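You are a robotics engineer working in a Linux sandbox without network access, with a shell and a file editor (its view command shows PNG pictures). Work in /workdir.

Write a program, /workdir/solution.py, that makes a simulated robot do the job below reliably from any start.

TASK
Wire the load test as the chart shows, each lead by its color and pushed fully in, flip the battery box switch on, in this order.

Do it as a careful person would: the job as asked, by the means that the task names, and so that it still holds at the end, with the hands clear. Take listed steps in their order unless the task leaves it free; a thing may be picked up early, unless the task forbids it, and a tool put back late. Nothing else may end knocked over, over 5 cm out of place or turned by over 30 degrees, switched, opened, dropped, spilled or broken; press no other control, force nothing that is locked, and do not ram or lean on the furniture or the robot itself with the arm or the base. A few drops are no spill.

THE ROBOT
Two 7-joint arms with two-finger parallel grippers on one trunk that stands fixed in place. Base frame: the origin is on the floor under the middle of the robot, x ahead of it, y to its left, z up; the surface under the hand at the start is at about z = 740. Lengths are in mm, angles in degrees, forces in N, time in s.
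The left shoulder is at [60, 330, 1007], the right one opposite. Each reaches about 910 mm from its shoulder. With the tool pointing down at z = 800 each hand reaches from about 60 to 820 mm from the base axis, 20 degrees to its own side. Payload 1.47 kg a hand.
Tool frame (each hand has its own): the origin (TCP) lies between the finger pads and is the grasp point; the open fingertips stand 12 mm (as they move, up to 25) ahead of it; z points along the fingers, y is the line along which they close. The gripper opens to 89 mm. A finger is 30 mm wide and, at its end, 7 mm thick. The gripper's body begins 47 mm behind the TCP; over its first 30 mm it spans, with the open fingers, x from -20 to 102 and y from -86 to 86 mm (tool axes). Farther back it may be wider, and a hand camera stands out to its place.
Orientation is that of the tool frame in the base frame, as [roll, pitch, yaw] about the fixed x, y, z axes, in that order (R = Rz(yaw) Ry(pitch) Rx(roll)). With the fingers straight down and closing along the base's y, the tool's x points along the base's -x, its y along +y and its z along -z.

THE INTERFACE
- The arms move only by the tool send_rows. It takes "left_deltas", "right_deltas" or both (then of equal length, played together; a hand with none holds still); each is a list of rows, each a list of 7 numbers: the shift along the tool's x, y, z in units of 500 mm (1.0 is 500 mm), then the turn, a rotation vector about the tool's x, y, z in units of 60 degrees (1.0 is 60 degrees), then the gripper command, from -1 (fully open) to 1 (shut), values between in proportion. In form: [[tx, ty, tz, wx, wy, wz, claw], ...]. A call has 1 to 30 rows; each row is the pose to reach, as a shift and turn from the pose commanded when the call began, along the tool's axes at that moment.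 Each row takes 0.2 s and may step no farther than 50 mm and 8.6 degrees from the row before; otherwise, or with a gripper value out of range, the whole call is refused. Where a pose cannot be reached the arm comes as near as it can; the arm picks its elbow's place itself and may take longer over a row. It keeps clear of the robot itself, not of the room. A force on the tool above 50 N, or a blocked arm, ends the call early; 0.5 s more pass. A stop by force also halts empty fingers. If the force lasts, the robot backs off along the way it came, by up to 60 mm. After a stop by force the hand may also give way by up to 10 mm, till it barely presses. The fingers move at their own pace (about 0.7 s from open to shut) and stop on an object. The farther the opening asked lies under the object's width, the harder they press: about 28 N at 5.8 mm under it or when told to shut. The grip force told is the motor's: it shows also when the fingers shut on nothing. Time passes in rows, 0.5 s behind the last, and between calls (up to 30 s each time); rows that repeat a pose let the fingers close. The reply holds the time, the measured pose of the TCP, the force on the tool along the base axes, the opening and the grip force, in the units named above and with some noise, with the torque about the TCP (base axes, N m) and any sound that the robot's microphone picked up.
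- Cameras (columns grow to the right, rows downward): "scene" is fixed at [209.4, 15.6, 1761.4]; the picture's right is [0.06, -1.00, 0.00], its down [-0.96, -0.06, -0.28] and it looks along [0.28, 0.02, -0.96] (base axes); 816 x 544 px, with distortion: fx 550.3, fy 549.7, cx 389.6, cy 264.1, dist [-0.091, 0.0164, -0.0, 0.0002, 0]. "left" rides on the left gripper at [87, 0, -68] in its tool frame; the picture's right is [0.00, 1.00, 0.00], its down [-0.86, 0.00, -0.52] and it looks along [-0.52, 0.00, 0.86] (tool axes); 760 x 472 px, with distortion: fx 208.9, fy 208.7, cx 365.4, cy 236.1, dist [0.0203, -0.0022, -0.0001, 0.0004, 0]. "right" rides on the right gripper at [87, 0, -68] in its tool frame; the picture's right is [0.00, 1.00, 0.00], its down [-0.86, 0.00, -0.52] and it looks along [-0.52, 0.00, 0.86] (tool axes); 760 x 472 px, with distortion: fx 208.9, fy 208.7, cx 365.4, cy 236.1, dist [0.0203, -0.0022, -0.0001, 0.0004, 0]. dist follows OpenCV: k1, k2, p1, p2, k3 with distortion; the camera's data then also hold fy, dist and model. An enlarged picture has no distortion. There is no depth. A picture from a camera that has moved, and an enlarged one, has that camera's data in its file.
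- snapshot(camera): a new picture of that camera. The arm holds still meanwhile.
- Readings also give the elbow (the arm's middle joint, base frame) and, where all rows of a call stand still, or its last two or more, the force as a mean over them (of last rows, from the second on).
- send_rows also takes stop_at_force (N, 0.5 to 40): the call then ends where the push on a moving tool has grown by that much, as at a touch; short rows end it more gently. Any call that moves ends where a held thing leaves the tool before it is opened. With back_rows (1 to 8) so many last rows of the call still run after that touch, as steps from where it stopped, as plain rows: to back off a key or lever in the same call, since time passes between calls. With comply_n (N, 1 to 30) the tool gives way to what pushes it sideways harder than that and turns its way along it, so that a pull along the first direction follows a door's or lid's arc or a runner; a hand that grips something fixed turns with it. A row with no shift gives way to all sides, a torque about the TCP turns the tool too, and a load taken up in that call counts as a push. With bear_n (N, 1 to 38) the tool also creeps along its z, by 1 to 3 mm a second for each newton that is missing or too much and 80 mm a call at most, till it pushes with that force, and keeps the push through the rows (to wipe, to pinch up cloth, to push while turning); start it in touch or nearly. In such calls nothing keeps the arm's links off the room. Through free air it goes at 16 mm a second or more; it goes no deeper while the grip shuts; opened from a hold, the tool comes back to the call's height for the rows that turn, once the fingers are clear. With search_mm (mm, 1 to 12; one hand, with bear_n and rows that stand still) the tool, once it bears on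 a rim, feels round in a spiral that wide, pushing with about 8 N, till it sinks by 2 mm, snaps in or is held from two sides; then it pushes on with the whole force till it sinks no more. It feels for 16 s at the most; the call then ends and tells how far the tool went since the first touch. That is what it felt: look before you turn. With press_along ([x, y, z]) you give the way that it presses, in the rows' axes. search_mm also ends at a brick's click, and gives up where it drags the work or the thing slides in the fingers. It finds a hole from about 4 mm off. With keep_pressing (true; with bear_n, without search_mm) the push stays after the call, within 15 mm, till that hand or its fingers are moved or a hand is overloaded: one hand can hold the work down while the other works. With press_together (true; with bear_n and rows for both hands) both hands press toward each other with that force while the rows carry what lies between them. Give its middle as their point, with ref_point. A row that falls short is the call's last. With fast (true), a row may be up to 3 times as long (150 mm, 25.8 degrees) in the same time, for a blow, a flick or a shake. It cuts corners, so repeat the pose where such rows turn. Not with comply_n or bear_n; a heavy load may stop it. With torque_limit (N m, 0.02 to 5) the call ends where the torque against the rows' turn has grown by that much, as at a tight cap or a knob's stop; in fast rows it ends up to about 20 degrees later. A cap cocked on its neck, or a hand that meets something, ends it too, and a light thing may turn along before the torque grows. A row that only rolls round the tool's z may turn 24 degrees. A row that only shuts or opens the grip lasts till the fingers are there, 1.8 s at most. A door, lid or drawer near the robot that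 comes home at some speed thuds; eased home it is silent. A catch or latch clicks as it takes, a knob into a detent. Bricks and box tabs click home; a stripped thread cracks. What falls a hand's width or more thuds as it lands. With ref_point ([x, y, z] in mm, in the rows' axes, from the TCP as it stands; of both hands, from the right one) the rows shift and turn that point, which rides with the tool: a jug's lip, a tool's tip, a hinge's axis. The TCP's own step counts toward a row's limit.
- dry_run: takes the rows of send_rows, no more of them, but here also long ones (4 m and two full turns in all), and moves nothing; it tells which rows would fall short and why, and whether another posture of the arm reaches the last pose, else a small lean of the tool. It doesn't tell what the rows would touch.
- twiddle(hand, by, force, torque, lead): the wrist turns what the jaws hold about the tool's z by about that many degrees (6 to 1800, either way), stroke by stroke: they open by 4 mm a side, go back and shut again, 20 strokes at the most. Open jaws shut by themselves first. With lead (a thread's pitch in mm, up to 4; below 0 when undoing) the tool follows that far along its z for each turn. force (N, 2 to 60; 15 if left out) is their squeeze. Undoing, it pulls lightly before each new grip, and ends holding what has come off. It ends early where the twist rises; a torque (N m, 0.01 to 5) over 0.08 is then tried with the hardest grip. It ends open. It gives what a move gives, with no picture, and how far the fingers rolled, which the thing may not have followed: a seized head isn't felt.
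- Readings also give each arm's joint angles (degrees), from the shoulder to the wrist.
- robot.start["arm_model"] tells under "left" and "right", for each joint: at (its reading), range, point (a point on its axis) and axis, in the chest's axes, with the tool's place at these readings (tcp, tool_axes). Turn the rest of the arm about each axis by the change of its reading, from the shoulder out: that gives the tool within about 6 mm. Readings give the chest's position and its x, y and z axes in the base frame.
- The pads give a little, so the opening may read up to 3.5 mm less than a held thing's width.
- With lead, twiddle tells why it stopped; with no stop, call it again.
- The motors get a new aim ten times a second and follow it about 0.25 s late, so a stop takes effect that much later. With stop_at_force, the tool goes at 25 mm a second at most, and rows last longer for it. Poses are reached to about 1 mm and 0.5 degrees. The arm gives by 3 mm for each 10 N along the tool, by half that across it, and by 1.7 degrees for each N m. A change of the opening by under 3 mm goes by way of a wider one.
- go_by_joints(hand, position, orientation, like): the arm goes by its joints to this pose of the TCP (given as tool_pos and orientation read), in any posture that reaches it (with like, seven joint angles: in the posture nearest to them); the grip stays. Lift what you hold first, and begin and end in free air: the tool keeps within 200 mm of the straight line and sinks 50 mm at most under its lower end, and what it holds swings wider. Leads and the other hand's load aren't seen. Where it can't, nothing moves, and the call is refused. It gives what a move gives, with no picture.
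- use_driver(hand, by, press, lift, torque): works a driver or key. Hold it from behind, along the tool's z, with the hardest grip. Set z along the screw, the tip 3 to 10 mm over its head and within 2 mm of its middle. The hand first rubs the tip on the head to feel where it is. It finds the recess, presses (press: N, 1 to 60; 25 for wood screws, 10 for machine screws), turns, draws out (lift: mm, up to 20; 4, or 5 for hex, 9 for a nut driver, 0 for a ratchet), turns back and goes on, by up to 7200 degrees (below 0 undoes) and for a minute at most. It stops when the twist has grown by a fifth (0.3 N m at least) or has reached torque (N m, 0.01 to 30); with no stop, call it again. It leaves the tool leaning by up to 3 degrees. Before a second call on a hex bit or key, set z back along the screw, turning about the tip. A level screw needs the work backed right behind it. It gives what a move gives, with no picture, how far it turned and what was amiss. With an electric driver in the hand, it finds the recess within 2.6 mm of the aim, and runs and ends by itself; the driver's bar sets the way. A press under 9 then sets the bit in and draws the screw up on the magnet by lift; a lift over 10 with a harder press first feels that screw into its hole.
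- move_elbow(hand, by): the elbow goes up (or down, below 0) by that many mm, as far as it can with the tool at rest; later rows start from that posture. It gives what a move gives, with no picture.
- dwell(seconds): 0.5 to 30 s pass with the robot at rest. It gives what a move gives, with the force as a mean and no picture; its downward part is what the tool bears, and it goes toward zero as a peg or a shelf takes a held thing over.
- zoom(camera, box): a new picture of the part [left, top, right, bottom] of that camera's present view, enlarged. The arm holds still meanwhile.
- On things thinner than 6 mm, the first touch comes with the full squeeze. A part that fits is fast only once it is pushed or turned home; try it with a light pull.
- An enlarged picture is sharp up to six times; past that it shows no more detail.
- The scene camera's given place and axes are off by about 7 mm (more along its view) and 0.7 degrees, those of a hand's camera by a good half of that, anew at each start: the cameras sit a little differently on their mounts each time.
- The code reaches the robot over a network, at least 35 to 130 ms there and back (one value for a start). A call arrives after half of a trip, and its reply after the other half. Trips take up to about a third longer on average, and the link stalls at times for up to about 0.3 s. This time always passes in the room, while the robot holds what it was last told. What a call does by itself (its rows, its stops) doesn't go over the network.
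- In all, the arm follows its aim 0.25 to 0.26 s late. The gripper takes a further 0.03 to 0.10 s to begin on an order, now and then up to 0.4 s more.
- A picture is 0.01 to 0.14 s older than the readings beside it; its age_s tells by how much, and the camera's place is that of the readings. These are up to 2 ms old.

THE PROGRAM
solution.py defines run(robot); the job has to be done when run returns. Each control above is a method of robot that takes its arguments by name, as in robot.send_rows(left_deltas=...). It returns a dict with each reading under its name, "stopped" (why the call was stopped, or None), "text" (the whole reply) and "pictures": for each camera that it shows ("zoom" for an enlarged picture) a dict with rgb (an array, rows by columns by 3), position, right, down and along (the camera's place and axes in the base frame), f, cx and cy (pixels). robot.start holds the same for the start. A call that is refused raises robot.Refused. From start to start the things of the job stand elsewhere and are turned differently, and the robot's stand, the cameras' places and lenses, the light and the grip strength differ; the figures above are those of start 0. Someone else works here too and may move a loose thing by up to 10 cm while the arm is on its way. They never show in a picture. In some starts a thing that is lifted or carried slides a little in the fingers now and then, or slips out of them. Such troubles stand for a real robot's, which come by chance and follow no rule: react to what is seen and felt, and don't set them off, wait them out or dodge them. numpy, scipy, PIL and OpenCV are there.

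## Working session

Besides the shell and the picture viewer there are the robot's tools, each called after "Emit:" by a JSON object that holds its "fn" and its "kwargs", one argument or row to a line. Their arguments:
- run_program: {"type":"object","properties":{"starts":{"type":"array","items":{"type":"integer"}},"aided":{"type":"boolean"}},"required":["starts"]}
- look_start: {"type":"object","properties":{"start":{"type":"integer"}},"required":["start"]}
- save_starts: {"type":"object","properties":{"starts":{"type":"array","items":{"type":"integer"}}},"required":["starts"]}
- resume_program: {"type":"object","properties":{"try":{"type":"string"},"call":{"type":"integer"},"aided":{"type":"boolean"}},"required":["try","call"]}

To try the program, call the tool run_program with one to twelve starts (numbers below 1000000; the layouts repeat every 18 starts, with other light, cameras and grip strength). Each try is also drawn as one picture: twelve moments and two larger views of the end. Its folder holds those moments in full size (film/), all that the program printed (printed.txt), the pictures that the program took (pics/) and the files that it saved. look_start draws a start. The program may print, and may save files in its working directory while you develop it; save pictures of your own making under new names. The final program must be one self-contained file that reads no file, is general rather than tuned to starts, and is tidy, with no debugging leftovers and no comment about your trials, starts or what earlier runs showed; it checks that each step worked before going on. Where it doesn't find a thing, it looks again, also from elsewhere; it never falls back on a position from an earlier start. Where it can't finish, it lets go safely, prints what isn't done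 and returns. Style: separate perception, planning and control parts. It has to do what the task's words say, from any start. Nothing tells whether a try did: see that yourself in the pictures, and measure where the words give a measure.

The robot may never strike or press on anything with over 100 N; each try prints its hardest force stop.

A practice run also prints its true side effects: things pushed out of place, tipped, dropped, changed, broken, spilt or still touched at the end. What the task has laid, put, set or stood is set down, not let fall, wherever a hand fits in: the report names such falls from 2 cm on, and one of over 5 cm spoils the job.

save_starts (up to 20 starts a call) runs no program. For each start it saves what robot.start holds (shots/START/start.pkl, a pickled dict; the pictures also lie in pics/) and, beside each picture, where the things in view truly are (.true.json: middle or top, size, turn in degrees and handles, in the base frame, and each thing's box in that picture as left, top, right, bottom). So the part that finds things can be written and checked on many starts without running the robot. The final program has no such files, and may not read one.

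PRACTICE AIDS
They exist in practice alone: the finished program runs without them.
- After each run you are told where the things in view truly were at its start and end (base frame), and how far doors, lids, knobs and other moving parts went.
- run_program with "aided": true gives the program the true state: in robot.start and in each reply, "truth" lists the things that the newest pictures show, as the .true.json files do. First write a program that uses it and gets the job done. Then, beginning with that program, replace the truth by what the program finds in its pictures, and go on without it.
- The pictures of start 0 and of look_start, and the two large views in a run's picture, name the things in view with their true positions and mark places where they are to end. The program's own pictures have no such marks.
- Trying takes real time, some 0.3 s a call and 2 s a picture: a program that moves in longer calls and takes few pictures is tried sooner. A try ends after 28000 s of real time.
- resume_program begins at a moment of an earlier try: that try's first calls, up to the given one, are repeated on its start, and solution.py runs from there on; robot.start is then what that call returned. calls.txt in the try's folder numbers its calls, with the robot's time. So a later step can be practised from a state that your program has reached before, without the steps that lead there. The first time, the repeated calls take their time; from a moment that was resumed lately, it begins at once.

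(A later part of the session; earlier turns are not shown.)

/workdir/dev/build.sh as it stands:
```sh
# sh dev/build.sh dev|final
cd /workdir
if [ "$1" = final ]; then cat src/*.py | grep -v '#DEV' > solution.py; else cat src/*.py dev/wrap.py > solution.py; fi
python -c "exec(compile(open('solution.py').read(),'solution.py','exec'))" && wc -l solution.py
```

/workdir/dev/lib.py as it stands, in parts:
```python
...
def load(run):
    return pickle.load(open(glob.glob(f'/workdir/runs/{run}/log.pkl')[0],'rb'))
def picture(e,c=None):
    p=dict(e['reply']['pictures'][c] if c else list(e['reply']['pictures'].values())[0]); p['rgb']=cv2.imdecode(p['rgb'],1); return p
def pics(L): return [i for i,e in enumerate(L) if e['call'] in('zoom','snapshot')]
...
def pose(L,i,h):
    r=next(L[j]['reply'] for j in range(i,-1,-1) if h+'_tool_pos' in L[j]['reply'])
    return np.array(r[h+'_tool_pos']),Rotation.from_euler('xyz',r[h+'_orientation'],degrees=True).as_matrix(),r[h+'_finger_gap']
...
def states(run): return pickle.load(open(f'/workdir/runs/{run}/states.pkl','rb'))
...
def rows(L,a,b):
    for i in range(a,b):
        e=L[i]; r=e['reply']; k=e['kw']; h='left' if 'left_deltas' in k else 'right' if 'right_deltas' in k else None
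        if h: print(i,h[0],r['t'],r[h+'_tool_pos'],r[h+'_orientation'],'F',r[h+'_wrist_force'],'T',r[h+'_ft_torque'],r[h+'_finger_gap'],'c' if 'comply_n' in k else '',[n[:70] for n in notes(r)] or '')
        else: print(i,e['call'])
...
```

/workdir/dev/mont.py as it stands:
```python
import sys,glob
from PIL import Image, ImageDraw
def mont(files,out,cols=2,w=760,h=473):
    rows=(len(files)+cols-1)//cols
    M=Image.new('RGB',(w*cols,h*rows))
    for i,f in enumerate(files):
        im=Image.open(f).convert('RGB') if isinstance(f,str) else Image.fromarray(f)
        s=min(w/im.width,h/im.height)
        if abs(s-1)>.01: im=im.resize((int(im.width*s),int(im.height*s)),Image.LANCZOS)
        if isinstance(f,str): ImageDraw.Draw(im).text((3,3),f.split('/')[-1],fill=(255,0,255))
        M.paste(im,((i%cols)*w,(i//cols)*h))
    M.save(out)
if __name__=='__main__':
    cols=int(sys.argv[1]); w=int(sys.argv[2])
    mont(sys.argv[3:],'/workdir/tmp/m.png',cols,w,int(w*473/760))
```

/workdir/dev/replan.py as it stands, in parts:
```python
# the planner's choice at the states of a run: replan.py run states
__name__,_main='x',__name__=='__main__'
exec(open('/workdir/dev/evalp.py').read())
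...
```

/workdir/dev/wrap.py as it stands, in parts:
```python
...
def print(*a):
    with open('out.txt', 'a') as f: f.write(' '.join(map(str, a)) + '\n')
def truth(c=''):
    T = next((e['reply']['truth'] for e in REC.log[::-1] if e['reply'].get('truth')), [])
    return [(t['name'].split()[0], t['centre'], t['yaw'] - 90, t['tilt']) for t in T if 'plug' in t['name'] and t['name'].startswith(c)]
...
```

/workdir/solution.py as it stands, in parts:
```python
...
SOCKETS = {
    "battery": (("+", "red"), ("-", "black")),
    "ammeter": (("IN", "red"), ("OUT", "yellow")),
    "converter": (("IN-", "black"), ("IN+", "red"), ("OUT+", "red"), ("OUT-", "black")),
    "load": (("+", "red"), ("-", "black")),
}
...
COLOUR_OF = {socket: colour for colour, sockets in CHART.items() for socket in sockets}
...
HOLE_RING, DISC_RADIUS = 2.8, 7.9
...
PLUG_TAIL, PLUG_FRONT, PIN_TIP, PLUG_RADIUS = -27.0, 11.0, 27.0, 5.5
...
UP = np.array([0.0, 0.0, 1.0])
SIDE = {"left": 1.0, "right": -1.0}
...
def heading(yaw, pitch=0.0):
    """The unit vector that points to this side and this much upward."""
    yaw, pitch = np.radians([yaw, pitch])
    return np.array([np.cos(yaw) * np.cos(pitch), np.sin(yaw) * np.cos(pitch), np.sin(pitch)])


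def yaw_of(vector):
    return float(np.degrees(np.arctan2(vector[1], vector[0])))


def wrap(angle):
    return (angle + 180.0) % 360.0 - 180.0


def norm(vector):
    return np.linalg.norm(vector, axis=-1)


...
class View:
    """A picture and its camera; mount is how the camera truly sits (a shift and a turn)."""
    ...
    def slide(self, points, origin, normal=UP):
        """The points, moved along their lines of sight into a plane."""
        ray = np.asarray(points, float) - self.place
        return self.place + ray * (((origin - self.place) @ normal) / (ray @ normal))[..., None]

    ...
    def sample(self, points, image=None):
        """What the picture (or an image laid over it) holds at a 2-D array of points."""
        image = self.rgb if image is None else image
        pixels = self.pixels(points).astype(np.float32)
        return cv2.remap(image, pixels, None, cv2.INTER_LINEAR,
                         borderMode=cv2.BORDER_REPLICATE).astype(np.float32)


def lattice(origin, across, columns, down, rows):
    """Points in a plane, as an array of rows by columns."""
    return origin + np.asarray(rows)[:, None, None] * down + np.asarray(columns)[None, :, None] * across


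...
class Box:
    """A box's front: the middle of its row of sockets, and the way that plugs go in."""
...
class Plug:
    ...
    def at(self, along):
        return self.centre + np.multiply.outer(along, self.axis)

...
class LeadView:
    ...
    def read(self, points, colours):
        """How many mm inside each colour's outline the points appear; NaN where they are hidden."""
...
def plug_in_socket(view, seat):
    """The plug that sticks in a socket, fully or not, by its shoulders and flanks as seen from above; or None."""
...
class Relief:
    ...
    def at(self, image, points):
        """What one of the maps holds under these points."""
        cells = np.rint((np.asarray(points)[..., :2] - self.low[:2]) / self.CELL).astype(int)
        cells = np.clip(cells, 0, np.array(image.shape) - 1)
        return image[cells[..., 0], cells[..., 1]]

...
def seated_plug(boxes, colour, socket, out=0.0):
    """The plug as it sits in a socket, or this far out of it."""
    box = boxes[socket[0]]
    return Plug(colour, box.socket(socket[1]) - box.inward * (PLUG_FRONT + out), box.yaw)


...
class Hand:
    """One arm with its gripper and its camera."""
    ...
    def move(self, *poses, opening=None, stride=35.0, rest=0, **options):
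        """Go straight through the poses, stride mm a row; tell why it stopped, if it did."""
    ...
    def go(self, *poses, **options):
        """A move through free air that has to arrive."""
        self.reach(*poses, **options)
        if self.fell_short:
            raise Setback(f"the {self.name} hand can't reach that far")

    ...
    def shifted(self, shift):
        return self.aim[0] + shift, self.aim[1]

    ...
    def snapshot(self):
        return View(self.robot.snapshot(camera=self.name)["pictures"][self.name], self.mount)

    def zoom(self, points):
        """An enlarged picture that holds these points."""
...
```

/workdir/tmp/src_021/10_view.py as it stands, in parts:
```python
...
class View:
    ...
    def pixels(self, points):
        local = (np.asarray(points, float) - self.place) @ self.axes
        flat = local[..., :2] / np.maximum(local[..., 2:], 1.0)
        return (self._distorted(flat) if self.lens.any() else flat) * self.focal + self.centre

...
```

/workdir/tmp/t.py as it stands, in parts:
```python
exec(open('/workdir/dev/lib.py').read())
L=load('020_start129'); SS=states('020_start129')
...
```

View /workdir/tmp/m.png

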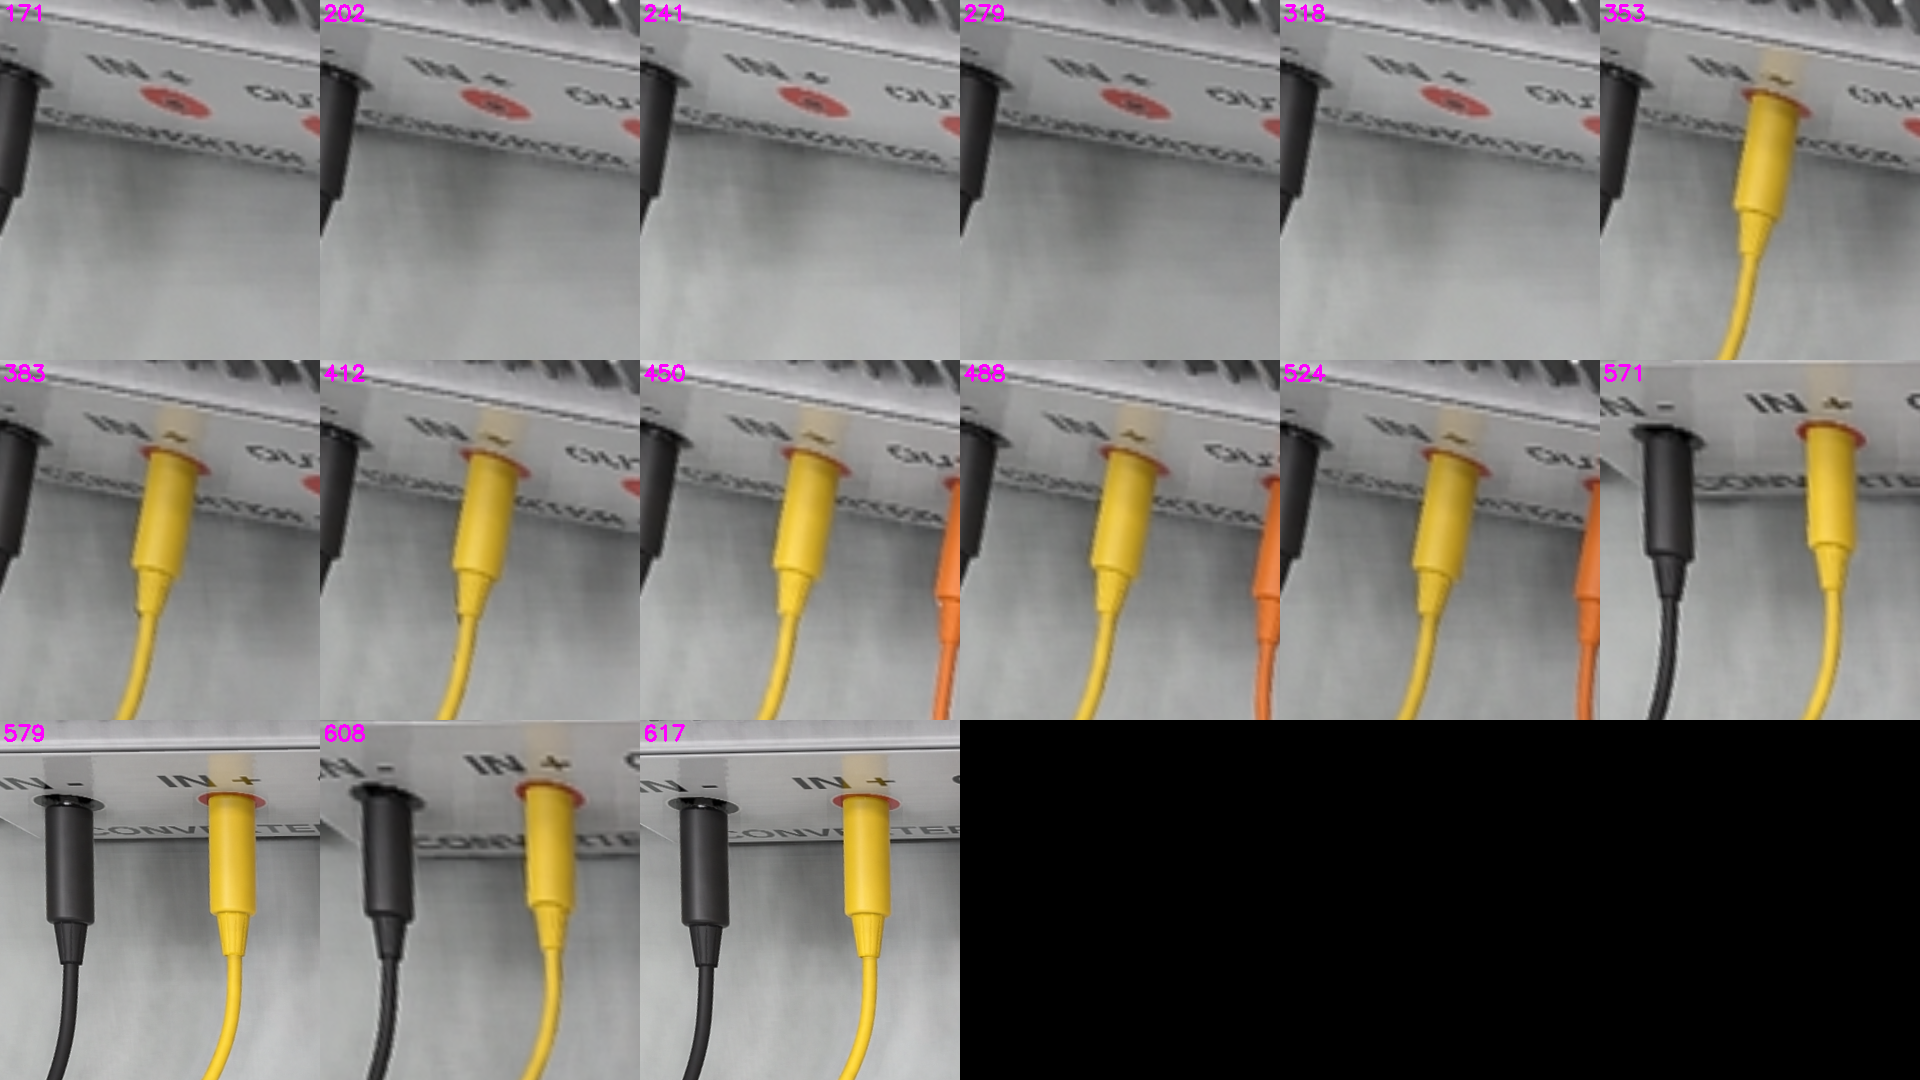

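```bash
cd /workdir && cp solution.py tmp/solution_022.py && cat > dev/seat.py <<'EOF'
# how far each plug stands out in the last inspection pictures of runs: seat.py 'RUNGLOB'...
exec(open('/workdir/dev/lib.py').read())
import json
def V(f):
    j=json.load(open(f)); j['rgb']=cv2.imread(f[:-4]+'png')[...,::-1].copy(); return View(j)
if 'seat_in_view' not in globals():
  def seat_in_view(view, seat):
    side, hole = heading(seat.yaw + 90), seat.at(PLUG_FRONT)
    angles = np.radians(np.arange(-20, 201, 10))
    spokes = np.outer(np.cos(angles), side) + np.outer(np.sin(angles), UP)
    shifts = lattice(np.zeros(3), side, np.arange(-4, 4.1, 0.15), seat.axis, np.arange(-5, 5, 0.1))
    step = norm(np.mean([np.sqrt(view.sample(hole + (DISC_RADIUS + 0.4) * spoke + shifts))
                         - np.sqrt(view.sample(hole + (DISC_RADIUS - 0.6) * spoke + shifts)) for spoke in spokes], axis=0))
    r=replace(seat, centre=seat.centre + shifts.reshape(-1, 3)[step.argmax()]); r.q=step.max()
    i,j=np.unravel_index(step.argmax(),step.shape); r.q2=np.where(np.abs(np.arange(len(step))-i)[:,None]>7,step,0).max()
    return r
def box_in(v,name):
    yaw=wrap(yaw_of(v.axes[:,0])-90); h,w=v.rgb.shape[:2]
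    ray=v.axes@np.array([(w/2-v.centre[0])/v.focal[0],(h/2-v.centre[1])/v.focal[1],1])
    c=v.slide(v.place+ray,UP*782.)
    box=Box(name,c+heading(yaw)*27,yaw)
    for it in range(3):
        P=[]
        for lab,_ in SOCKETS[name]:
            seat=seated_plug({name:box},COLOUR_OF[name,lab],(name,lab))
            p=next(filter(None,(plug_in_socket(v,replace(seat,centre=seat.centre+box.leftward*d+box.inward*5)) for d in(0,7,-7))),None)
            P.append(p and p.at(PLUG_FRONT))
        if any(p is None for p in P): return None
        box=Box(name,np.mean(P,0),wrap(yaw_of(P[0]-P[-1])-90))
    return box
def final_views(d):
    F=sorted(glob.glob(d+'/pics/*_zoom.json'),key=lambda f:int(f.split('/')[-1].split('_')[0]))[-12:]
    for name in list(SOCKETS)[::-1]:
        while F:
            f=F.pop(); v=V(f); b=box_in(v,name) if v.focal[0]>700 else None
            if b: yield f,v,b; break
if __name__=='__main__':
  A=[]
  for d in sorted(sum((glob.glob('/workdir/runs/'+g) for g in sys.argv[1:]),[])):
    o=[];Q=[]
    for f,v,b in list(final_views(d))[::-1]:
        for lab,_ in SOCKETS[b.name]:
            seat=seated_plug({b.name:b},COLOUR_OF[b.name,lab],(b.name,lab))
            s=seat_in_view(v,seat); p=plug_in_socket(v,s or seat)
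            o.append((s.centre-p.centre)@p.axis if s and p else np.nan); Q.append((getattr(s,'q',0),getattr(s,'q2',0)))
    if len(o)==10: A.append(np.c_[o,Q])
    if len(o)!=10 or not np.ptp(o)<0.55: print(d.split('/')[-1],np.round(o,1))
  A=np.array(A); print(len(A),'runs'); 
  for q in(0,10,50,90,100): print(q,np.nanpercentile(A[...,0],q,axis=0))
  print('q min',A[...,1].min(0)); print('ratio max',(A[...,2]/A[...,1].clip(1e-9)).max(0))
EOF
time python dev/seat.py '019*' '02*'
```

```text
019_start108 [-0.2 -0.2  0.   1.6 -0.8 -0.6 -0.4 -0.6 -0.4 -0.6]
019_start109 [-1.2 -1.2 12.4 14.4 -0.2  0.   0.  -0.2 -0.2 -0.4]
019_start110 [ 0.  -0.2  0.2  1.   0.8  1.2  1.   1.2  1.   0.8]
019_start111 [ 0.2 -0.2  4.4  4.4 -1.  -0.6 -1.  -1.  -0.8 -0.2]
019_start112 [ 0.8  0.4  1.   4.2 -0.4 -0.6 -0.6 -0.6 -0.4 -0.6]
019_start113 [-0.6 -0.6 -0.6  1.2 -0.6 -0.4 -0.4  0.  -0.2 -0.4]
019_start114 [0.8 0.8 4.6 3.6 0.  0.4 0.4 0.4 1.2 0.2]
019_start115 [-0.6 -0.8  2.6  1.2  0.4  0.6  0.4  0.2  0.6  0.2]
019_start116 [-0.2  0.  -0.2 -0.2 -0.4 -0.8 -0.6 -0.6 -0.8 -0.8]
019_start117 [ 0.4  0.2  0.2  0.8 -0.8  0.2  0.2 -0.4  0.  -0.4]
019_start118 [-0.2 -0.6  2.8  1.6 -1.  -0.8 -1.  -1.  -1.  -1. ]
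019_start119 [-1.8 -1.6  2.  -0.6  0.   0.2  0.4  0.2  0.4  0.2]
020_start120 [-0.6 -0.4 -0.4 -0.6  0.   0.  -0.2  0.   0.  -0.4]
020_start121 [ 0.2  0.   4.6  2.2  0.2  0.4  0.4  0.2  0.  -0.2]
020_start122 [0.8 0.4]
020_start123 []
020_start124 [ 0.2  0.   0.   0.6 -0.4 -0.2 -0.4 -0.6 -0.4 -0.6]
020_start125 [ 0.  -0.2  0.  -3.4 -1.4 -1.4 -1.4 -1.4 -1.4 -1.6]
020_start127 [0.6 0.6 0.6 0.6 0.6 0.6]
020_start128 [-0.8 -0.6 -1.   4.6  0.   0.2  0.2  0.2  0.2  0.2]
020_start129 [ 0.2  0.2  4.8  0.4 -1.2 -1.  -1.2 -1.2 -1.2 -1.2]
020_start134 [-0.4 -1.4 -0.4  0.  -2.  -1.  -0.8 -0.6 -1.  -1. ]
020_start135 [-0.8 -1.  -0.6 -0.2 -0.2  0.   0.  -0.2 -0.2 -0.4]
020_start146 [-1.2 -1.4 -1.4 -1.2 -0.2  0.  -0.2 -0.4 -0.2 -0.2]
021_start303135 [-0.8 -0.6 -0.6  1.4  0.6  0.6  0.8  0.6  0.6  0.6]
021_start36000 [-1.4 -1.4  3.  -1.2 -1.6 -1.2 -1.4 -1.6 -1.4 -1.6]
021_start424735 [-2.  -1.6  2.4  2.2 -1.4 -1.4 -1.4 -1.2 -1.4 -1.2]
021_start551081 [ 0.4  0.2  2.8  3.6 -0.8 -0.6 -0.8 -0.8  4.8 10.2]
021_start627061 [-0.6 -0.6 -0.6  1.2 -0.4 -0.2 -0.2 -0.2 -0.2 -0.2]
021_start736611 [0.8 0.8 4.2 2.4 0.8 1.2 0.8 0.6 1.  0.8]
021_start770962 [-0.4 -0.6 -0.4  3.8  0.2  0.2  0.2  0.   0.2  0. ]
021_start816287 [-0.8 -1.   4.2  1.2 -1.  -0.6 -0.8 -0.8 -0.8 -1. ]
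021_start874612 [-0.4 -0.6  2.2  1.4 -0.8 -0.8 -0.8 -1.  -1.  -1.2]
021_start876837 [-0.4 -0.6  4.   1.6  0.6  1.   0.8  0.6  1.   0.4]
021_start917171 [-0.6 -0.6 -0.8  4.  -0.2 -0.2 -0.2  0.  -0.2  0. ]
021_start939840 [-1.2 -1.8  2.4  0.2 -0.6 -0.6 -0.4 -0.4 -0.4 -0.6]
022_start160261 [ 0.2  0.2  4.6  2.2 -0.4 -0.4 -0.4  1.  -0.4 -0.6]
022_start183582 [-0.6 -0.8 -0.6  1.4  0.2  0.6  0.4  0.   0.4  0. ]
022_start235355 [-0.6 -0.6 -0.8 -0.2 -0.6 -0.8 -0.4 -1.  -0.6 -1. ]
022_start304201 [-0.2 -0.4  0.  -0.2  0.   0.2  0.2  0.  -0.2  0. ]
022_start425746 [ 0.   0.   0.   2.2 -1.  -0.8 -0.8 -1.  -1.  -1.2]
022_start45848 [-0.2 -0.4 -0.2  3.2 -0.6 -0.4 -0.4 -0.4  0.2 -0.6]
022_start545458 [-1.6 -1.6  3.  -1.   0.   0.2  0.   0.2  0.   0.2]
022_start741225 [-0.6 -0.4 -0.4  1.4  0.   0.  -0.2  0.   0.   0. ]
022_start786447 [-0.2 -0.4 -0.2 -0.2 -1.  -0.4 -0.4 -0.6 -0.6 -0.8]
022_start846060 [-0.8 -0.8  3.6  1.2 -1.6 -1.6 -1.4 -1.6 -1.4 -1.4]
022_start890450 [ 0.4  0.   0.   0.  -0.4 -0.2 -0.2 -0.4 -0.2 -0.4]
023_start111972 [-0.8 -0.8 -0.6 -0.2 -0.2  0.  -0.2  0.  -0.2 -0.2]
023_start149613 [ 0.8  0.6  0.8  4.2 -0.6 -0.8 -0.6 -1.  -0.4 -1. ]
023_start291379 [ 0.  -0.2  4.   0.2 -0.6 -0.2 -0.4 -0.6 -0.2 -0.6]
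023_start329392 [ 1.2  0.6  1.   3.6 -1.6 -1.6 -1.4 -1.4 -1.6 -1.6]
023_start335642 [-0.2 -0.4 -4.8  3.8 -0.4  0.6  0.6  0.2  0.2  0. ]
023_start384491 []
023_start394846 [-0.8 -0.8 -1.2 -0.2 -0.4 -0.2 -0.2 -0.2  0.  -0.4]
023_start727145 [-1.  -1.   3.6  3.8  1.8  0.4  0.2  0.2  0.2  0. ]
023_start76587 [-0.8 -0.6  2.2  1.4 -0.6 -0.4 -0.4 -0.6 -0.2 -0.6]
023_start826364 [ 0.2 -0.2 -0.2  0.4 -0.4 -0.2 -0.4 -0.4 -0.2 -0.4]
023_start853331 [0.8 0.8 3.8 4.2 0.2 0.6 0.4 1.6 0.2 0.2]
023_start882831 [-0.6 -1.  -0.8  1.2 -1.  -0.8 -1.  -1.  -0.8 -1. ]
56 runs
0 [-2.  -1.8 -4.8 -3.4 -2.  -1.6 -1.4 -1.6 -1.6 -1.6]
10 [-1.2 -1.4 -0.8 -0.4 -1.3 -1.  -1.1 -1.1 -1.1 -1.2]
50 [-0.4 -0.5  0.2  1.2 -0.4 -0.2 -0.3 -0.4 -0.2 -0.4]
90 [0.6 0.4 4.3 4.1 0.3 0.6 0.4 0.5 0.6 0.2]
100 [ 1.2  0.8 12.4 14.4  1.8  1.2  1.   1.6  4.8 10.2]
q min [2.17 2.77 2.07 0.94 3.33 1.96 2.19 2.86 1.02 0.72]
ratio max [0.79 0.8  1.   1.   0.71 0.72 0.89 0.76 1.   0.93]
real	1m57.551s
user	1m43.730s
sys	0m5.993s
```

```bash
cd /workdir && cat > tmp/cache.py <<'EOF'
import sys; __name__='x'
exec(open('/workdir/dev/seat.py').read())
C={}
for d in sorted(glob.glob('/workdir/runs/019*')+glob.glob('/workdir/runs/02*')):
    r=d.split('/')[-1]
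    if r.endswith('t123'): continue
    F=sorted(glob.glob(d+'/pics/*_zoom.json'),key=lambda f:int(f.split('/')[-1].split('_')[0]))[-9:]
    L=list(final_views(d))[::-1]
    if len(L)!=4: print(r,[(f[-13:-10],V(f).place.round(),round(V(f).focal[0])) for f in F],[(f[-13:-10],b.name) for f,v,b in L])
    C[r]=[(f,b.name,b.middle,b.yaw) for f,v,b in L]
pickle.dump(C,open('/workdir/tmp/seat.pkl','wb'))
EOF
python tmp/cache.py
```

```text
020_start122 [('575', array([ 572.,  182., 1067.]), 359), ('578', array([ 435., -289., 1067.]), 359), ('580', array([ 433.,  -60., 1065.]), 359), ('582', array([ 579., -156., 1064.]), 359), ('586', array([ 615.,  247., 1060.]), 1253), ('588', array([ 615.,  244., 1060.]), 1269), ('591', array([ 603., -158., 1062.]), 1085), ('593', array([ 603., -160., 1062.]), 1251), ('596', array([ 638.,  269., 1038.]), 1250)] [('593', 'load')]
020_start127 [('600', array([ 528.,   79., 1066.]), 359), ('604', array([ 380., -391., 1068.]), 359), ('606', array([ 378., -162., 1070.]), 359), ('609', array([ 525., -261., 1069.]), 359), ('612', array([ 591.,  134., 1052.]), 1252), ('614', array([ 590.,  132., 1052.]), 1253), ('617', array([ 600., -178., 1052.]), 1001), ('619', array([ 597., -325., 1050.]), 1252), ('622', array([ 617.,  152., 1034.]), 1255)] [('617', 'converter'), ('619', 'load')]
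023_start384491 [('513', array([ 530.,  236., 1071.]), 359), ('517', array([ 387., -236., 1068.]), 359), ('519', array([ 388.,   -6., 1068.]), 359), ('522', array([ 532., -107., 1066.]), 359), ('526', array([ 596.,  277., 1049.]), 1254), ('528', array([ 595.,  161., 1049.]), 1252), ('531', array([ 574.,  -81., 1058.]), 1086), ('533', array([ 578.,  -91., 1057.]), 1251), ('536', array([ 638.,  287., 1025.]), 1041)] []
```

```bash
cd /workdir && cat > tmp/ring.py <<'EOF'
import sys; __name__='x'
exec(open('/workdir/dev/seat.py').read())
def seat_in_view(view, seat):
    side, angles = heading(seat.yaw + 90), np.radians(np.arange(-20, 201, 10))
    shifts = lattice(np.zeros(3), side, np.arange(-4, 4.1, 0.15), seat.axis, np.arange(-5, 5, 0.1))
    holes, blue = seat.at(PLUG_FRONT) + shifts, np.log(np.float32(view.rgb[..., 2]) + 20)
    match = np.mean([np.tanh(2 * (view.sample(holes + (DISC_RADIUS + 0.4) * spoke, blue)
                                  - view.sample(holes + (DISC_RADIUS - 0.6) * spoke, blue)))
                     for spoke in np.outer(np.cos(angles), side) + np.outer(np.sin(angles), UP)], axis=0)
    r=replace(seat, centre=seat.centre + shifts.reshape(-1, 3)[match.argmax()]); r.q=match.max()
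    i,j=np.unravel_index(match.argmax(),match.shape); r.q2=np.where(np.abs(np.arange(len(match))-i)[:,None]>7,match,0).max()
    return r
C=pickle.load(open('/workdir/tmp/seat.pkl','rb')); A=[]
for r,L in C.items():
    if len(L)!=4: continue
    o=[];Q=[]
    M=states(r)[-1]['mounts'] if os.path.exists(f'/workdir/runs/{r}/states.pkl') else None
    if M is None and len(sys.argv)<2: continue
    for k,(f,name,mid,yaw) in enumerate(L):
        v=V(f); b=Box(name,mid,yaw); S=[seated_plug({name:b},COLOUR_OF[name,lab],(name,lab)) for lab,_ in SOCKETS[name]]
        H=np.array([seat_in_view(v,s).at(PLUG_FRONT) for s in S]); px=v.pixels(H)
        if M: v=View(v.picture,M['left' if k<2 else 'right'])
        else:
            sc=40*(len(S)-1)/norm(H[0]-H[-1]); v.place=v.place+UP*(v.place[2]-782)*(sc-1)
        H=v.slide(v.place+np.c_[(px-v.centre)/v.focal,np.ones(len(S))]@v.axes.T,UP*782.)
        b=Box(name,H.mean(0),yaw)
        for lab,_ in SOCKETS[name]:
            s=seat_in_view(v,seated_plug({name:b},COLOUR_OF[name,lab],(name,lab))); p=plug_in_socket(v,s)
            o.append((s.centre-p.centre)@p.axis if p else np.nan); Q.append((s.q,s.q2,np.degrees(np.arctan2((s.at(11.)-v.place)@s.axis,v.place[2]-782))))
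    A.append(np.c_[o,Q])
    if not np.ptp(o)<0.75: print(r,np.round(o,1),np.round(np.array(Q)[:,0],2))
A=np.array(A); print(len(A),'runs')
for q in(0,10,50,90,100): print(q,np.nanpercentile(A[...,0],q,axis=0))
print('q min',np.sort(A[...,1],0)[:2]); print('ratio max',np.sort(A[...,2]/A[...,1].clip(1e-9),0)[-2:]); print('q2 max',A[...,2].max(0))
for a,b in((0,11),(11,15),(15,20),(20,40)):
    k=(A[...,3]>=a)&(A[...,3]<b); print(a,b,k.sum(),np.nanpercentile(A[...,0][k],[5,50,95]),np.percentile(A[...,1][k],[0,5,50]),np.percentile((A[...,2]/A[...,1])[k],[50,95,100]))
EOF
time python tmp/ring.py all
```

```text
019_start109 [-0.2 -0.4  7.   7.2 -0.4 -0.2 -0.2 -0.2 -0.2 -0.4] [0.69 0.76 0.41 0.32 0.74 0.68 0.65 0.55 0.56 0.44]
019_start111 [-0.2 -0.4  4.   4.  -0.2  0.  -0.2 -0.2 -0.2  0.6] [0.37 0.49 0.4  0.43 0.55 0.41 0.53 0.42 0.48 0.41]
020_start125 [-0.4 -0.6 -0.4  4.6 -0.4 -0.2 -0.4 -0.4 -0.2 -0.6] [0.59 0.72 0.52 0.49 0.79 0.75 0.72 0.65 0.7  0.53]
020_start128 [-0.2 -0.2 -0.4  5.2 -0.2 -0.2  0.  -0.2  0.  -0.2] [0.4  0.51 0.51 0.47 0.87 0.86 0.82 0.81 0.53 0.42]
020_start129 [-0.4 -0.4  4.2 -0.2 -0.4 -0.2 -0.4 -0.6 -0.2 -0.6] [0.42 0.54 0.42 0.43 0.67 0.61 0.57 0.45 0.55 0.36]
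020_start134 [-0.2 -1.4 -0.2 -0.2  0.2 -0.2 -0.2  0.2 -0.2 -0.2] [0.83 0.86 0.85 0.71 0.88 0.87 0.89 0.87 0.79 0.71]
021_start303135 [-0.4 -0.4 -0.4  4.  -0.2 -0.2 -0.2 -0.4 -0.2 -0.4] [0.59 0.74 0.61 0.47 0.69 0.62 0.6  0.47 0.56 0.48]
021_start424735 [-0.4 -0.4  4.   3.8 -0.4 -0.4 -0.4 -0.2 -0.4 -0.2] [0.41 0.43 0.42 0.38 0.62 0.57 0.58 0.43 0.6  0.47]
021_start551081 [-0.2 -0.2 -0.4  1.4 -0.4 -0.2 -0.2 -0.2  5.4  5.6] [0.46 0.59 0.49 0.46 0.91 0.91 0.9  0.87 0.15 0.09]
021_start736611 [-0.4 -0.4  4.4  1.8 -0.2  0.  -0.2 -0.4 -0.2 -0.4] [0.55 0.74 0.49 0.43 0.68 0.62 0.63 0.54 0.58 0.48]
021_start770962 [-0.4 -0.4 -0.2  4.  -0.2 -0.2 -0.2 -0.2 -0.2 -0.4] [0.61 0.67 0.55 0.45 0.81 0.73 0.74 0.68 0.75 0.62]
021_start816287 [-0.4 -0.4  4.6  4.2 -0.2  0.  -0.2  0.  -0.2 -0.4] [0.41 0.5  0.44 0.42 0.69 0.64 0.64 0.57 0.55 0.45]
021_start874612 [-0.2 -0.4 -0.4  3.8 -0.2  0.   0.  -0.2 -0.2 -0.4] [0.44 0.52 0.43 0.42 0.91 0.89 0.88 0.88 0.73 0.65]
021_start876837 [-0.2 -0.4  5.4 -0.4 -0.4 -0.2 -0.2 -0.4  0.  -0.6] [0.52 0.62 0.42 0.48 0.7  0.64 0.63 0.54 0.59 0.46]
021_start917171 [-0.2 -0.2 -0.4  4.4 -0.2 -0.2 -0.2  0.  -0.2  0. ] [0.58 0.69 0.54 0.48 0.9  0.88 0.86 0.87 0.78 0.72]
021_start939840 [ 0.  -0.8 -0.4  3.8 -0.4 -0.2  0.  -0.2 -0.2 -0.4] [0.39 0.46 0.45 0.44 0.7  0.65 0.63 0.61 0.61 0.52]
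022_start160261 [-0.2 -0.2 -0.2 -0.2 -0.2 -0.2 -0.2  1.2  0.  -0.2] [0.53 0.63 0.5  0.48 0.66 0.61 0.58 0.61 0.65 0.52]
022_start304201 [-0.2 -0.2  0.4  0.  -0.4 -0.2 -0.2 -0.4  0.8  1.2] [0.77 0.87 0.86 0.76 0.84 0.75 0.73 0.67 0.44 0.32]
022_start45848 [-0.2 -0.6 -0.2 -0.2 -0.2 -0.2 -0.2 -0.2  0.4 -0.4] [0.41 0.54 0.62 0.54 0.88 0.86 0.84 0.82 0.44 0.38]
022_start846060 [-0.6 -0.6  1.4  1.2 -0.6 -0.8 -0.4 -0.4 -0.2 -0.2] [0.54 0.65 0.46 0.53 0.66 0.64 0.64 0.52 0.53 0.42]
023_start149613 [-0.2 -0.4 -0.2 -0.2 -0.2 -0.2 -0.2 -0.6  0.2 -0.6] [0.5  0.68 0.63 0.58 0.56 0.55 0.52 0.41 0.44 0.33]
023_start291379 [-0.2 -0.4  0.4 -0.4 -0.4 -0.2 -0.2 -0.4 -0.2 -0.4] [0.65 0.74 0.55 0.56 0.72 0.7  0.69 0.63 0.47 0.37]
023_start335642 [-0.2 -0.4 -4.6  5.  -0.8  0.   0.  -0.2  0.  -0.2] [0.75 0.83 0.36 0.17 0.94 0.93 0.94 0.93 0.92 0.87]
023_start394846 [-0.4 -0.4  1.8  1.8 -0.4 -0.2 -0.4 -0.2  0.  -0.4] [0.49 0.59 0.66 0.56 0.87 0.83 0.82 0.8  0.61 0.54]
023_start727145 [-0.4 -0.4 -0.2 -0.2  1.4 -0.2 -0.2 -0.4 -0.2 -0.4] [0.61 0.74 0.59 0.53 0.89 0.88 0.86 0.83 0.8  0.7 ]
023_start76587 [-0.4 -0.2  1.4  1.6 -0.4 -0.2 -0.2 -0.4 -0.2 -0.6] [0.56 0.63 0.5  0.52 0.65 0.61 0.59 0.45 0.49 0.41]
023_start853331 [-0.4 -0.4 -0.4 -0.2 -0.4  0.  -0.2  0.8 -0.2 -0.2] [0.46 0.56 0.45 0.44 0.81 0.71 0.69 0.69 0.69 0.57]
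56 runs
0 [-0.6 -1.4 -4.6 -0.6 -0.8 -0.8 -0.4 -0.8 -0.6 -0.6]
10 [-0.4 -0.5 -0.4 -0.4 -0.4 -0.4 -0.4 -0.4 -0.2 -0.4]
50 [-0.2 -0.4 -0.2 -0.2 -0.4 -0.2 -0.2 -0.2 -0.2 -0.4]
90 [ 0.  -0.2  4.   4.1 -0.2  0.   0.   0.   0.1  0. ]
100 [0.2 0.  7.  7.2 1.4 0.  0.2 1.2 5.4 5.6]
q min [[0.37 0.43 0.36 0.17 0.55 0.41 0.52 0.39 0.15 0.09]
 [0.39 0.46 0.4  0.32 0.55 0.53 0.52 0.41 0.37 0.27]]
ratio max [[0.87 0.95 0.97 0.99 0.6  0.53 0.59 0.51 0.85 0.41]
 [0.94 0.95 0.98 1.   0.62 0.63 0.61 0.52 0.98 0.89]]
q2 max [0.42 0.5  0.5  0.51 0.44 0.49 0.49 0.3  0.37 0.21]
0 11 339 [-0.42 -0.2   1.4 ] [0.27 0.4  0.57] [0.59 0.95 1.  ]
11 15 85 [-0.4 -0.2  1.6] [0.17 0.51 0.72] [0.42 0.9  0.98]
15 20 112 [-0.4 -0.2  0.2] [0.09 0.64 0.86] [0.35 0.55 0.89]
20 40 24 [-0.4 -0.2  0.2] [0.71 0.76 0.9 ] [0.35 0.52 0.54]
real	0m30.985s
user	0m30.159s
sys	0m1.017s
```

```bash
cd /workdir && sh dev/build.sh dev && cat >> solution.py <<'EOF'
def _run(robot):
    robot.start['pictures']={n:robot.snapshot(camera=n)['pictures'][n] for n in SIDE}
    H={n:Hand(robot,n) for n in SIDE}; h=min(H.values(),key=lambda h:h.pose[0][2])
    def tell(s):
        place,axes=h.pose
        h.zoom(place+np.array([[-25,25,24],[-25,-25,24]])@axes.T)
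        print(s,h.name,h.pose[0],h.reading[h.name+'_orientation'],h.force,h.reading[h.name+'_ft_torque'],h.gap,h.heard,truth('black')); h.heard.clear()
    print(robot.start['text'][-300:])
    ax=heading(yaw_of(-h.pose[1][:,0])); ax=heading(-6.5); print(ax)
    tell('start')
    h.go(h.shifted(-ax*1.5),h.shifted(ax*5.5),stride=8,rest=2); tell('hammer')
    h.go(h.shifted(ax*1.5),rest=1); tell('extra')
    h.move(opening=18.); tell('open')
    h.go(opening=0,rest=1); tell('shut')
    for k in range(4):
        h.go(h.shifted(ax*2),rest=2); tell('push')
    for k in range(2):
        h.go(h.shifted(-ax*3),h.shifted(ax*4),stride=8,rest=2); tell('hammer')
    h.move(opening=18.); h.move(h.shifted(-h.aim[1][:, 2] * 55), stride=12); tell('up')
EOF
python - <<'EOF'
exec(open('/workdir/dev/lib.py').read())
C=pickle.load(open('tmp/seat.pkl','rb'))
mont([cv2.imread(C[r][k][0])[...,::-1].copy() for r,k in (('022_start304201',3),('022_start160261',2),('023_start853331',2),('023_start394846',1),('023_start76587',1),('023_start335642',1),('020_start134',0),('019_start111',3),('022_start45848',3))],'tmp/m.png',3,630,392)
EOF
```

```text
1795 solution.pyTraceback (most recent call last):
  File "<stdin>", line 3, in <module>
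TypeError: 'NoneType' object is not subscriptable
```

Emit:
{"fn": "resume_program", "kwargs": {
  "try": "023_start727145",
  "call": 124,
  "aided": true
}}

```text
start 727145: the program ran to its end; ended at 217 s after 26 calls; force stops 0; side effects: rig converter is still touched; picture: runs/024_start727145/film.png
truly, at the start (base frame, mm): black banana lead middle [484.0, 166.0, 742.0]; black rig plug middle [596.0, 146.0, 745.0], turned 66.0 degrees; black rig plug middle [575.0, 98.0, 745.0], turned 66.0 degrees; red banana lead middle [468.0, 15.0, 742.0]; red rig plug middle [581.0, 32.0, 745.0], turned 85.0 degrees; red rig plug middle [577.0, -20.0, 745.0], turned 85.0 degrees; yellow banana lead middle [448.0, 332.0, 742.0]; yellow rig plug middle [554.0, 289.0, 745.0], turned 55.0 degrees; yellow rig plug middle [524.0, 247.0, 745.0], turned 55.0 degrees; orange banana lead middle [379.0, -132.0, 744.0]; orange rig plug middle [486.0, -174.0, 745.0], turned 64.0 degrees; orange rig plug middle [453.0, -217.0, 745.0], turned 53.0 degrees; blue banana lead middle [408.0, -102.0, 742.0]; blue rig plug middle [514.0, -60.0, 745.0], turned 96.0 degrees; blue rig plug middle [522.0, -112.0, 745.0], turned 99.0 degrees; battery box switch middle [686.0, 231.0, 827.0], turned to -12.0 degrees (shut -12.0, open 12.0)
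truly, at the end (base frame, mm): black banana lead middle [555.0, 107.0, 767.0]; black rig plug middle [650.0, 210.0, 782.0], turned 90.0 degrees; black rig plug middle [649.0, 1.0, 794.0], turned 83.0 degrees; red banana lead middle [412.0, -16.0, 742.0]; red rig plug middle [481.0, 42.0, 745.0], turned 92.0 degrees; red rig plug middle [549.0, -15.0, 746.0], turned 97.0 degrees; yellow banana lead middle [448.0, 332.0, 742.0]; yellow rig plug middle [554.0, 289.0, 745.0], turned 55.0 degrees; yellow rig plug middle [524.0, 247.0, 745.0], turned 55.0 degrees; orange banana lead middle [379.0, -132.0, 744.0]; orange rig plug middle [486.0, -174.0, 745.0], turned 64.0 degrees; orange rig plug middle [453.0, -217.0, 745.0], turned 53.0 degrees; blue banana lead middle [408.0, -102.0, 742.0]; blue rig plug middle [514.0, -60.0, 745.0], turned 96.0 degrees; blue rig plug middle [522.0, -112.0, 745.0], turned 99.0 degrees; battery box switch middle [686.0, 231.0, 827.0], turned to -12.0 degrees (shut -12.0, open 12.0)
truly, parts that move: battery box switch turns from -12 (shut) to 12 (open) degrees: -12 at the start, -12 to -12 on the way, -12 at the end
```

```bash
cd /workdir && cat runs/024_start727145/out.txt | cut -c1-330; ls runs/022_start304201/pics | wc -l;  ls runs/019_start111/pics | wc -l; ls runs/020_start134/pics | wc -l; df -h . | tail -1; python - <<'EOF'
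import pickle
C=pickle.load(open('/workdir/tmp/seat.pkl','rb'))
print(C['022_start304201'][3][0],C['019_start111'][3][0])
EOF
```

```text
.9
right_grasp_force: 27.9
right_joint angles: [-19.0, 61.9, 61.9, 92.4, -58.8, 44.4, -115.3]
right_elbow: [328.7, -375.3, 1122.4]
right joints allow a turn about the tool's z of: [350.0, -60.0]
chest position: [0.1, 0.2, 1006.8]
chest axes: [[1.0, 0.0, 0.0], [0.0, 1.0, -0.0001], [0.0, 0.0001, 1.0]]
[ 0.99 -0.11  0.  ]
start right [632.5   5.7 803.4] [161.6, 7.6, 172.7] [-6.28  4.85 -3.26] [0.1, 0.19, -0.02] 10.9 [] [('black', [650.0, 210.0, 782.0], 0.0, 91), ('black', [644.0, 12.0, 782.0], -5.0, 89)]
hammer right [637.4   2.8 806.2] [161.9, 7.3, 172.4] [-10.37  -0.19   2.51] [0.03, 0.25, -0.14] 12.3 [] [('black', [650.0, 210.0, 782.0], 0.0, 91), ('black', [645.0, 12.0, 781.0], -6.0, 92)]
extra right [639.4   4.2 806.3] [161.8, 7.4, 172.5] [-9.9  1.5  2.8] [0.0, 0.23, -0.1] 11.5 [] [('black', [650.0, 210.0, 782.0], 0.0, 91), ('black', [647.0, 12.0, 781.0], -7.0, 92)]
open right [639.3   4.7 807.6] [161.7, 7.1, 172.3] [-1.55  0.71  0.41] [0.01, 0.02, -0.03] 17.8 [] [('black', [650.0, 210.0, 782.0], 0.0, 91), ('black', [647.0, 13.0, 782.0], -9.0, 91)]
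shut right [639.9   4.4 809.1] [161.6, 7.1, 172.2] [-0.72  0.42  2.2 ] [0.06, 0.06, -0.04] 0.0 ['heard: snap'] [('black', [650.0, 210.0, 782.0], 0.0, 91), ('black', [647.0, 14.0, 781.0], -9.0, 93)]
push right [640.1   4.1 808.8] [161.5, 7.7, 172.7] [-10.9    0.66   8.38] [0.05, 0.15, 0.05] 0.0 [] [('black', [650.0, 210.0, 782.0], 0.0, 91), ('black', [647.0, 14.0, 781.0], -9.0, 93)]
push right [640.8   4.3 808.5] [161.6, 7.5, 172.8] [-13.98  -0.23   9.  ] [0.03, 0.19, 0.0] 0.0 [] [('black', [650.0, 210.0, 782.0], 0.0, 91), ('black', [648.0, 14.0, 781.0], -9.0, 94)]
push right [641.    4.3 808.6] [161.6, 7.4, 172.9] [-16.6   -1.66   9.4 ] [0.03, 0.26, -0.02] 0.0 [] [('black', [650.0, 210.0, 782.0], 0.0, 91), ('black', [648.0, 14.0, 781.0], -9.0, 94)]
push right [641.1   4.2 808.6] [161.7, 7.2, 172.9] [-19.02  -2.01  10.14] [0.02, 0.29, -0.07] 0.0 [] [('black', [650.0, 210.0, 782.0], 0.0, 91), ('black', [648.0, 14.0, 781.0], -9.0, 94)]
hammer right [641.3   4.3 808.7] [161.9, 6.8, 173.1] [-26.69  -5.78  12.66] [-0.07, 0.42, -0.08] 0.0 [] [('black', [650.0, 210.0, 782.0], 0.0, 91), ('black', [648.0, 14.0, 781.0], -9.0, 94)]
hammer right [641.6   4.2 808.6] [162.0, 6.5, 173.2] [-34.48  -8.02  16.23] [-0.11, 0.54, -0.11] 0.0 [] [('black', [650.0, 210.0, 782.0], 0.0, 91), ('black', [648.0, 14.0, 781.0], -9.0, 93)]
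up right [646.  -16.9 851.3] [161.9, 7.4, 172.5] [-5.4  2.6 -2.5] [0.07, 0.2, -0.01] 17.5 [] [('black', [650.0, 210.0, 782.0], 0.0, 91), ('black', [649.0, 1.0, 794.0], -7.0, 85)]
real 36 cpu 1
274
364
344
/dev/vda        252G   15G   67G  19% /
/workdir/runs/022_start304201/pics/530_zoom.json /workdir/runs/019_start111/pics/668_zoom.json
```

```bash
cd /workdir && python - <<'EOF'
exec(open('/workdir/dev/lib.py').read())
C=pickle.load(open('tmp/seat.pkl','rb'))
mont([cv2.imread(C[r][k][0][:-4]+'png')[...,::-1].copy() for r,k in (('022_start304201',3),('022_start160261',2),('023_start853331',2),('023_start394846',1),('023_start76587',1),('023_start335642',1),('020_start134',0),('019_start111',3),('022_start45848',3))],'tmp/m.png',3,630,392)
L=load('024_start727145')
mont([picture(L[i])['rgb'] for i in pics(L)[2:7]]+[cv2.imread('runs/023_start727145/pics/141_zoom.png')[...,::-1].copy()],'tmp/m2.png',3,500,311)
L=load('021_start917171'); S=states('021_start917171')[13]
rows(L,S['call']+10,S['call']+30)
EOF
```

```text
481 zoom
482 l 836.7 [593.0, -107.8, 805.0] [-179.8, 7.4, 174.1] F [-0.4, 0.0, 0.4] T [0.01, -0.02, -0.01] 10.7  
483 l 838.7 [600.5, -107.6, 804.5] [-179.8, 7.3, 174.0] F [-1.4, 0.3, -2.0] T [0.0, 0.1, -0.02] 10.7  
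484 l 840.3 [606.4, -108.4, 804.5] [-179.9, 7.3, 174.2] F [-5.3, 3.7, 0.3] T [0.04, 0.15, 0.05] 10.7 c 
485 l 841.7 [613.3, -111.3, 805.7] [-179.8, 7.2, 174.0] F [-8.2, 1.1, 1.1] T [0.04, 0.11, 0.11] 10.7  
486 l 843.1 [616.7, -112.2, 805.6] [-179.7, 7.2, 173.9] F [-7.9, 0.1, 1.1] T [-0.01, 0.12, 0.08] 10.7  
487 l 844.5 [620.7, -113.7, 805.5] [-179.6, 7.2, 174.0] F [-8.2, -0.9, 0.0] T [-0.03, 0.14, 0.08] 10.7  
488 l 845.9 [623.2, -114.2, 805.4] [-179.6, 7.2, 173.9] F [-9.7, -2.3, -0.2] T [-0.01, 0.16, 0.13] 10.7  
489 l 847.4 [626.6, -115.0, 805.5] [-179.5, 7.0, 173.9] F [-9.8, -3.2, -0.6] T [-0.06, 0.19, 0.08] 10.7  
490 l 848.8 [631.4, -116.1, 805.3] [-179.5, 7.0, 173.9] F [-8.9, -3.9, -1.5] T [-0.1, 0.23, 0.15] 10.7  
491 l 850.2 [634.4, -116.7, 804.9] [-179.4, 7.1, 174.0] F [-8.6, -2.5, -0.6] T [-0.08, 0.19, 0.13] 10.7  
492 l 851.6 [638.2, -117.0, 805.1] [-179.5, 6.9, 174.1] F [-10.6, -2.1, 0.3] T [-0.05, 0.26, 0.22] 10.7  
493 l 853.0 [638.5, -117.2, 805.2] [-179.7, 6.5, 174.1] F [-18.6, 1.9, 2.7] T [0.05, 0.37, 0.25] 11.2  
494 l 854.4 [642.8, -117.8, 805.6] [-179.7, 6.4, 174.0] F [-18.5, 1.2, 2.0] T [0.03, 0.4, 0.31] 11.0  
495 l 855.8 [643.2, -118.2, 805.6] [-180.0, 5.9, 174.2] F [-28.5, 7.0, 6.3] T [0.17, 0.55, 0.47] 11.0  
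496 l 857.6 [642.7, -118.6, 805.9] [-179.9, 5.5, 174.7] F [-2.1, 0.0, 1.7] T [-0.01, 0.04, 0.05] 17.4  
497 l 859.4 [650.8, -112.4, 860.7] [-179.9, 7.5, 174.0] F [0.0, -0.2, 0.5] T [0.03, 0.01, -0.01] 17.4  
498 l 860.6 [619.3, -109.6, 910.5] [-179.9, 7.6, 174.0] F [0.3, 0.1, 0.2] T [0.0, 0.0, 0.0] 17.4  
499 l 864.7 [509.1, 413.5, 1019.8] [179.9, 0.4, 179.9] F [0.4, -0.8, -0.1] T [-0.01, 0.01, 0.03] 17.4  
500 r 865.7 [503.6, -385.5, 1018.0] [-180.0, 0.0, 179.9] F [-0.3, -0.5, 0.6] T [0.06, -0.02, 0.03] 17.5  
```

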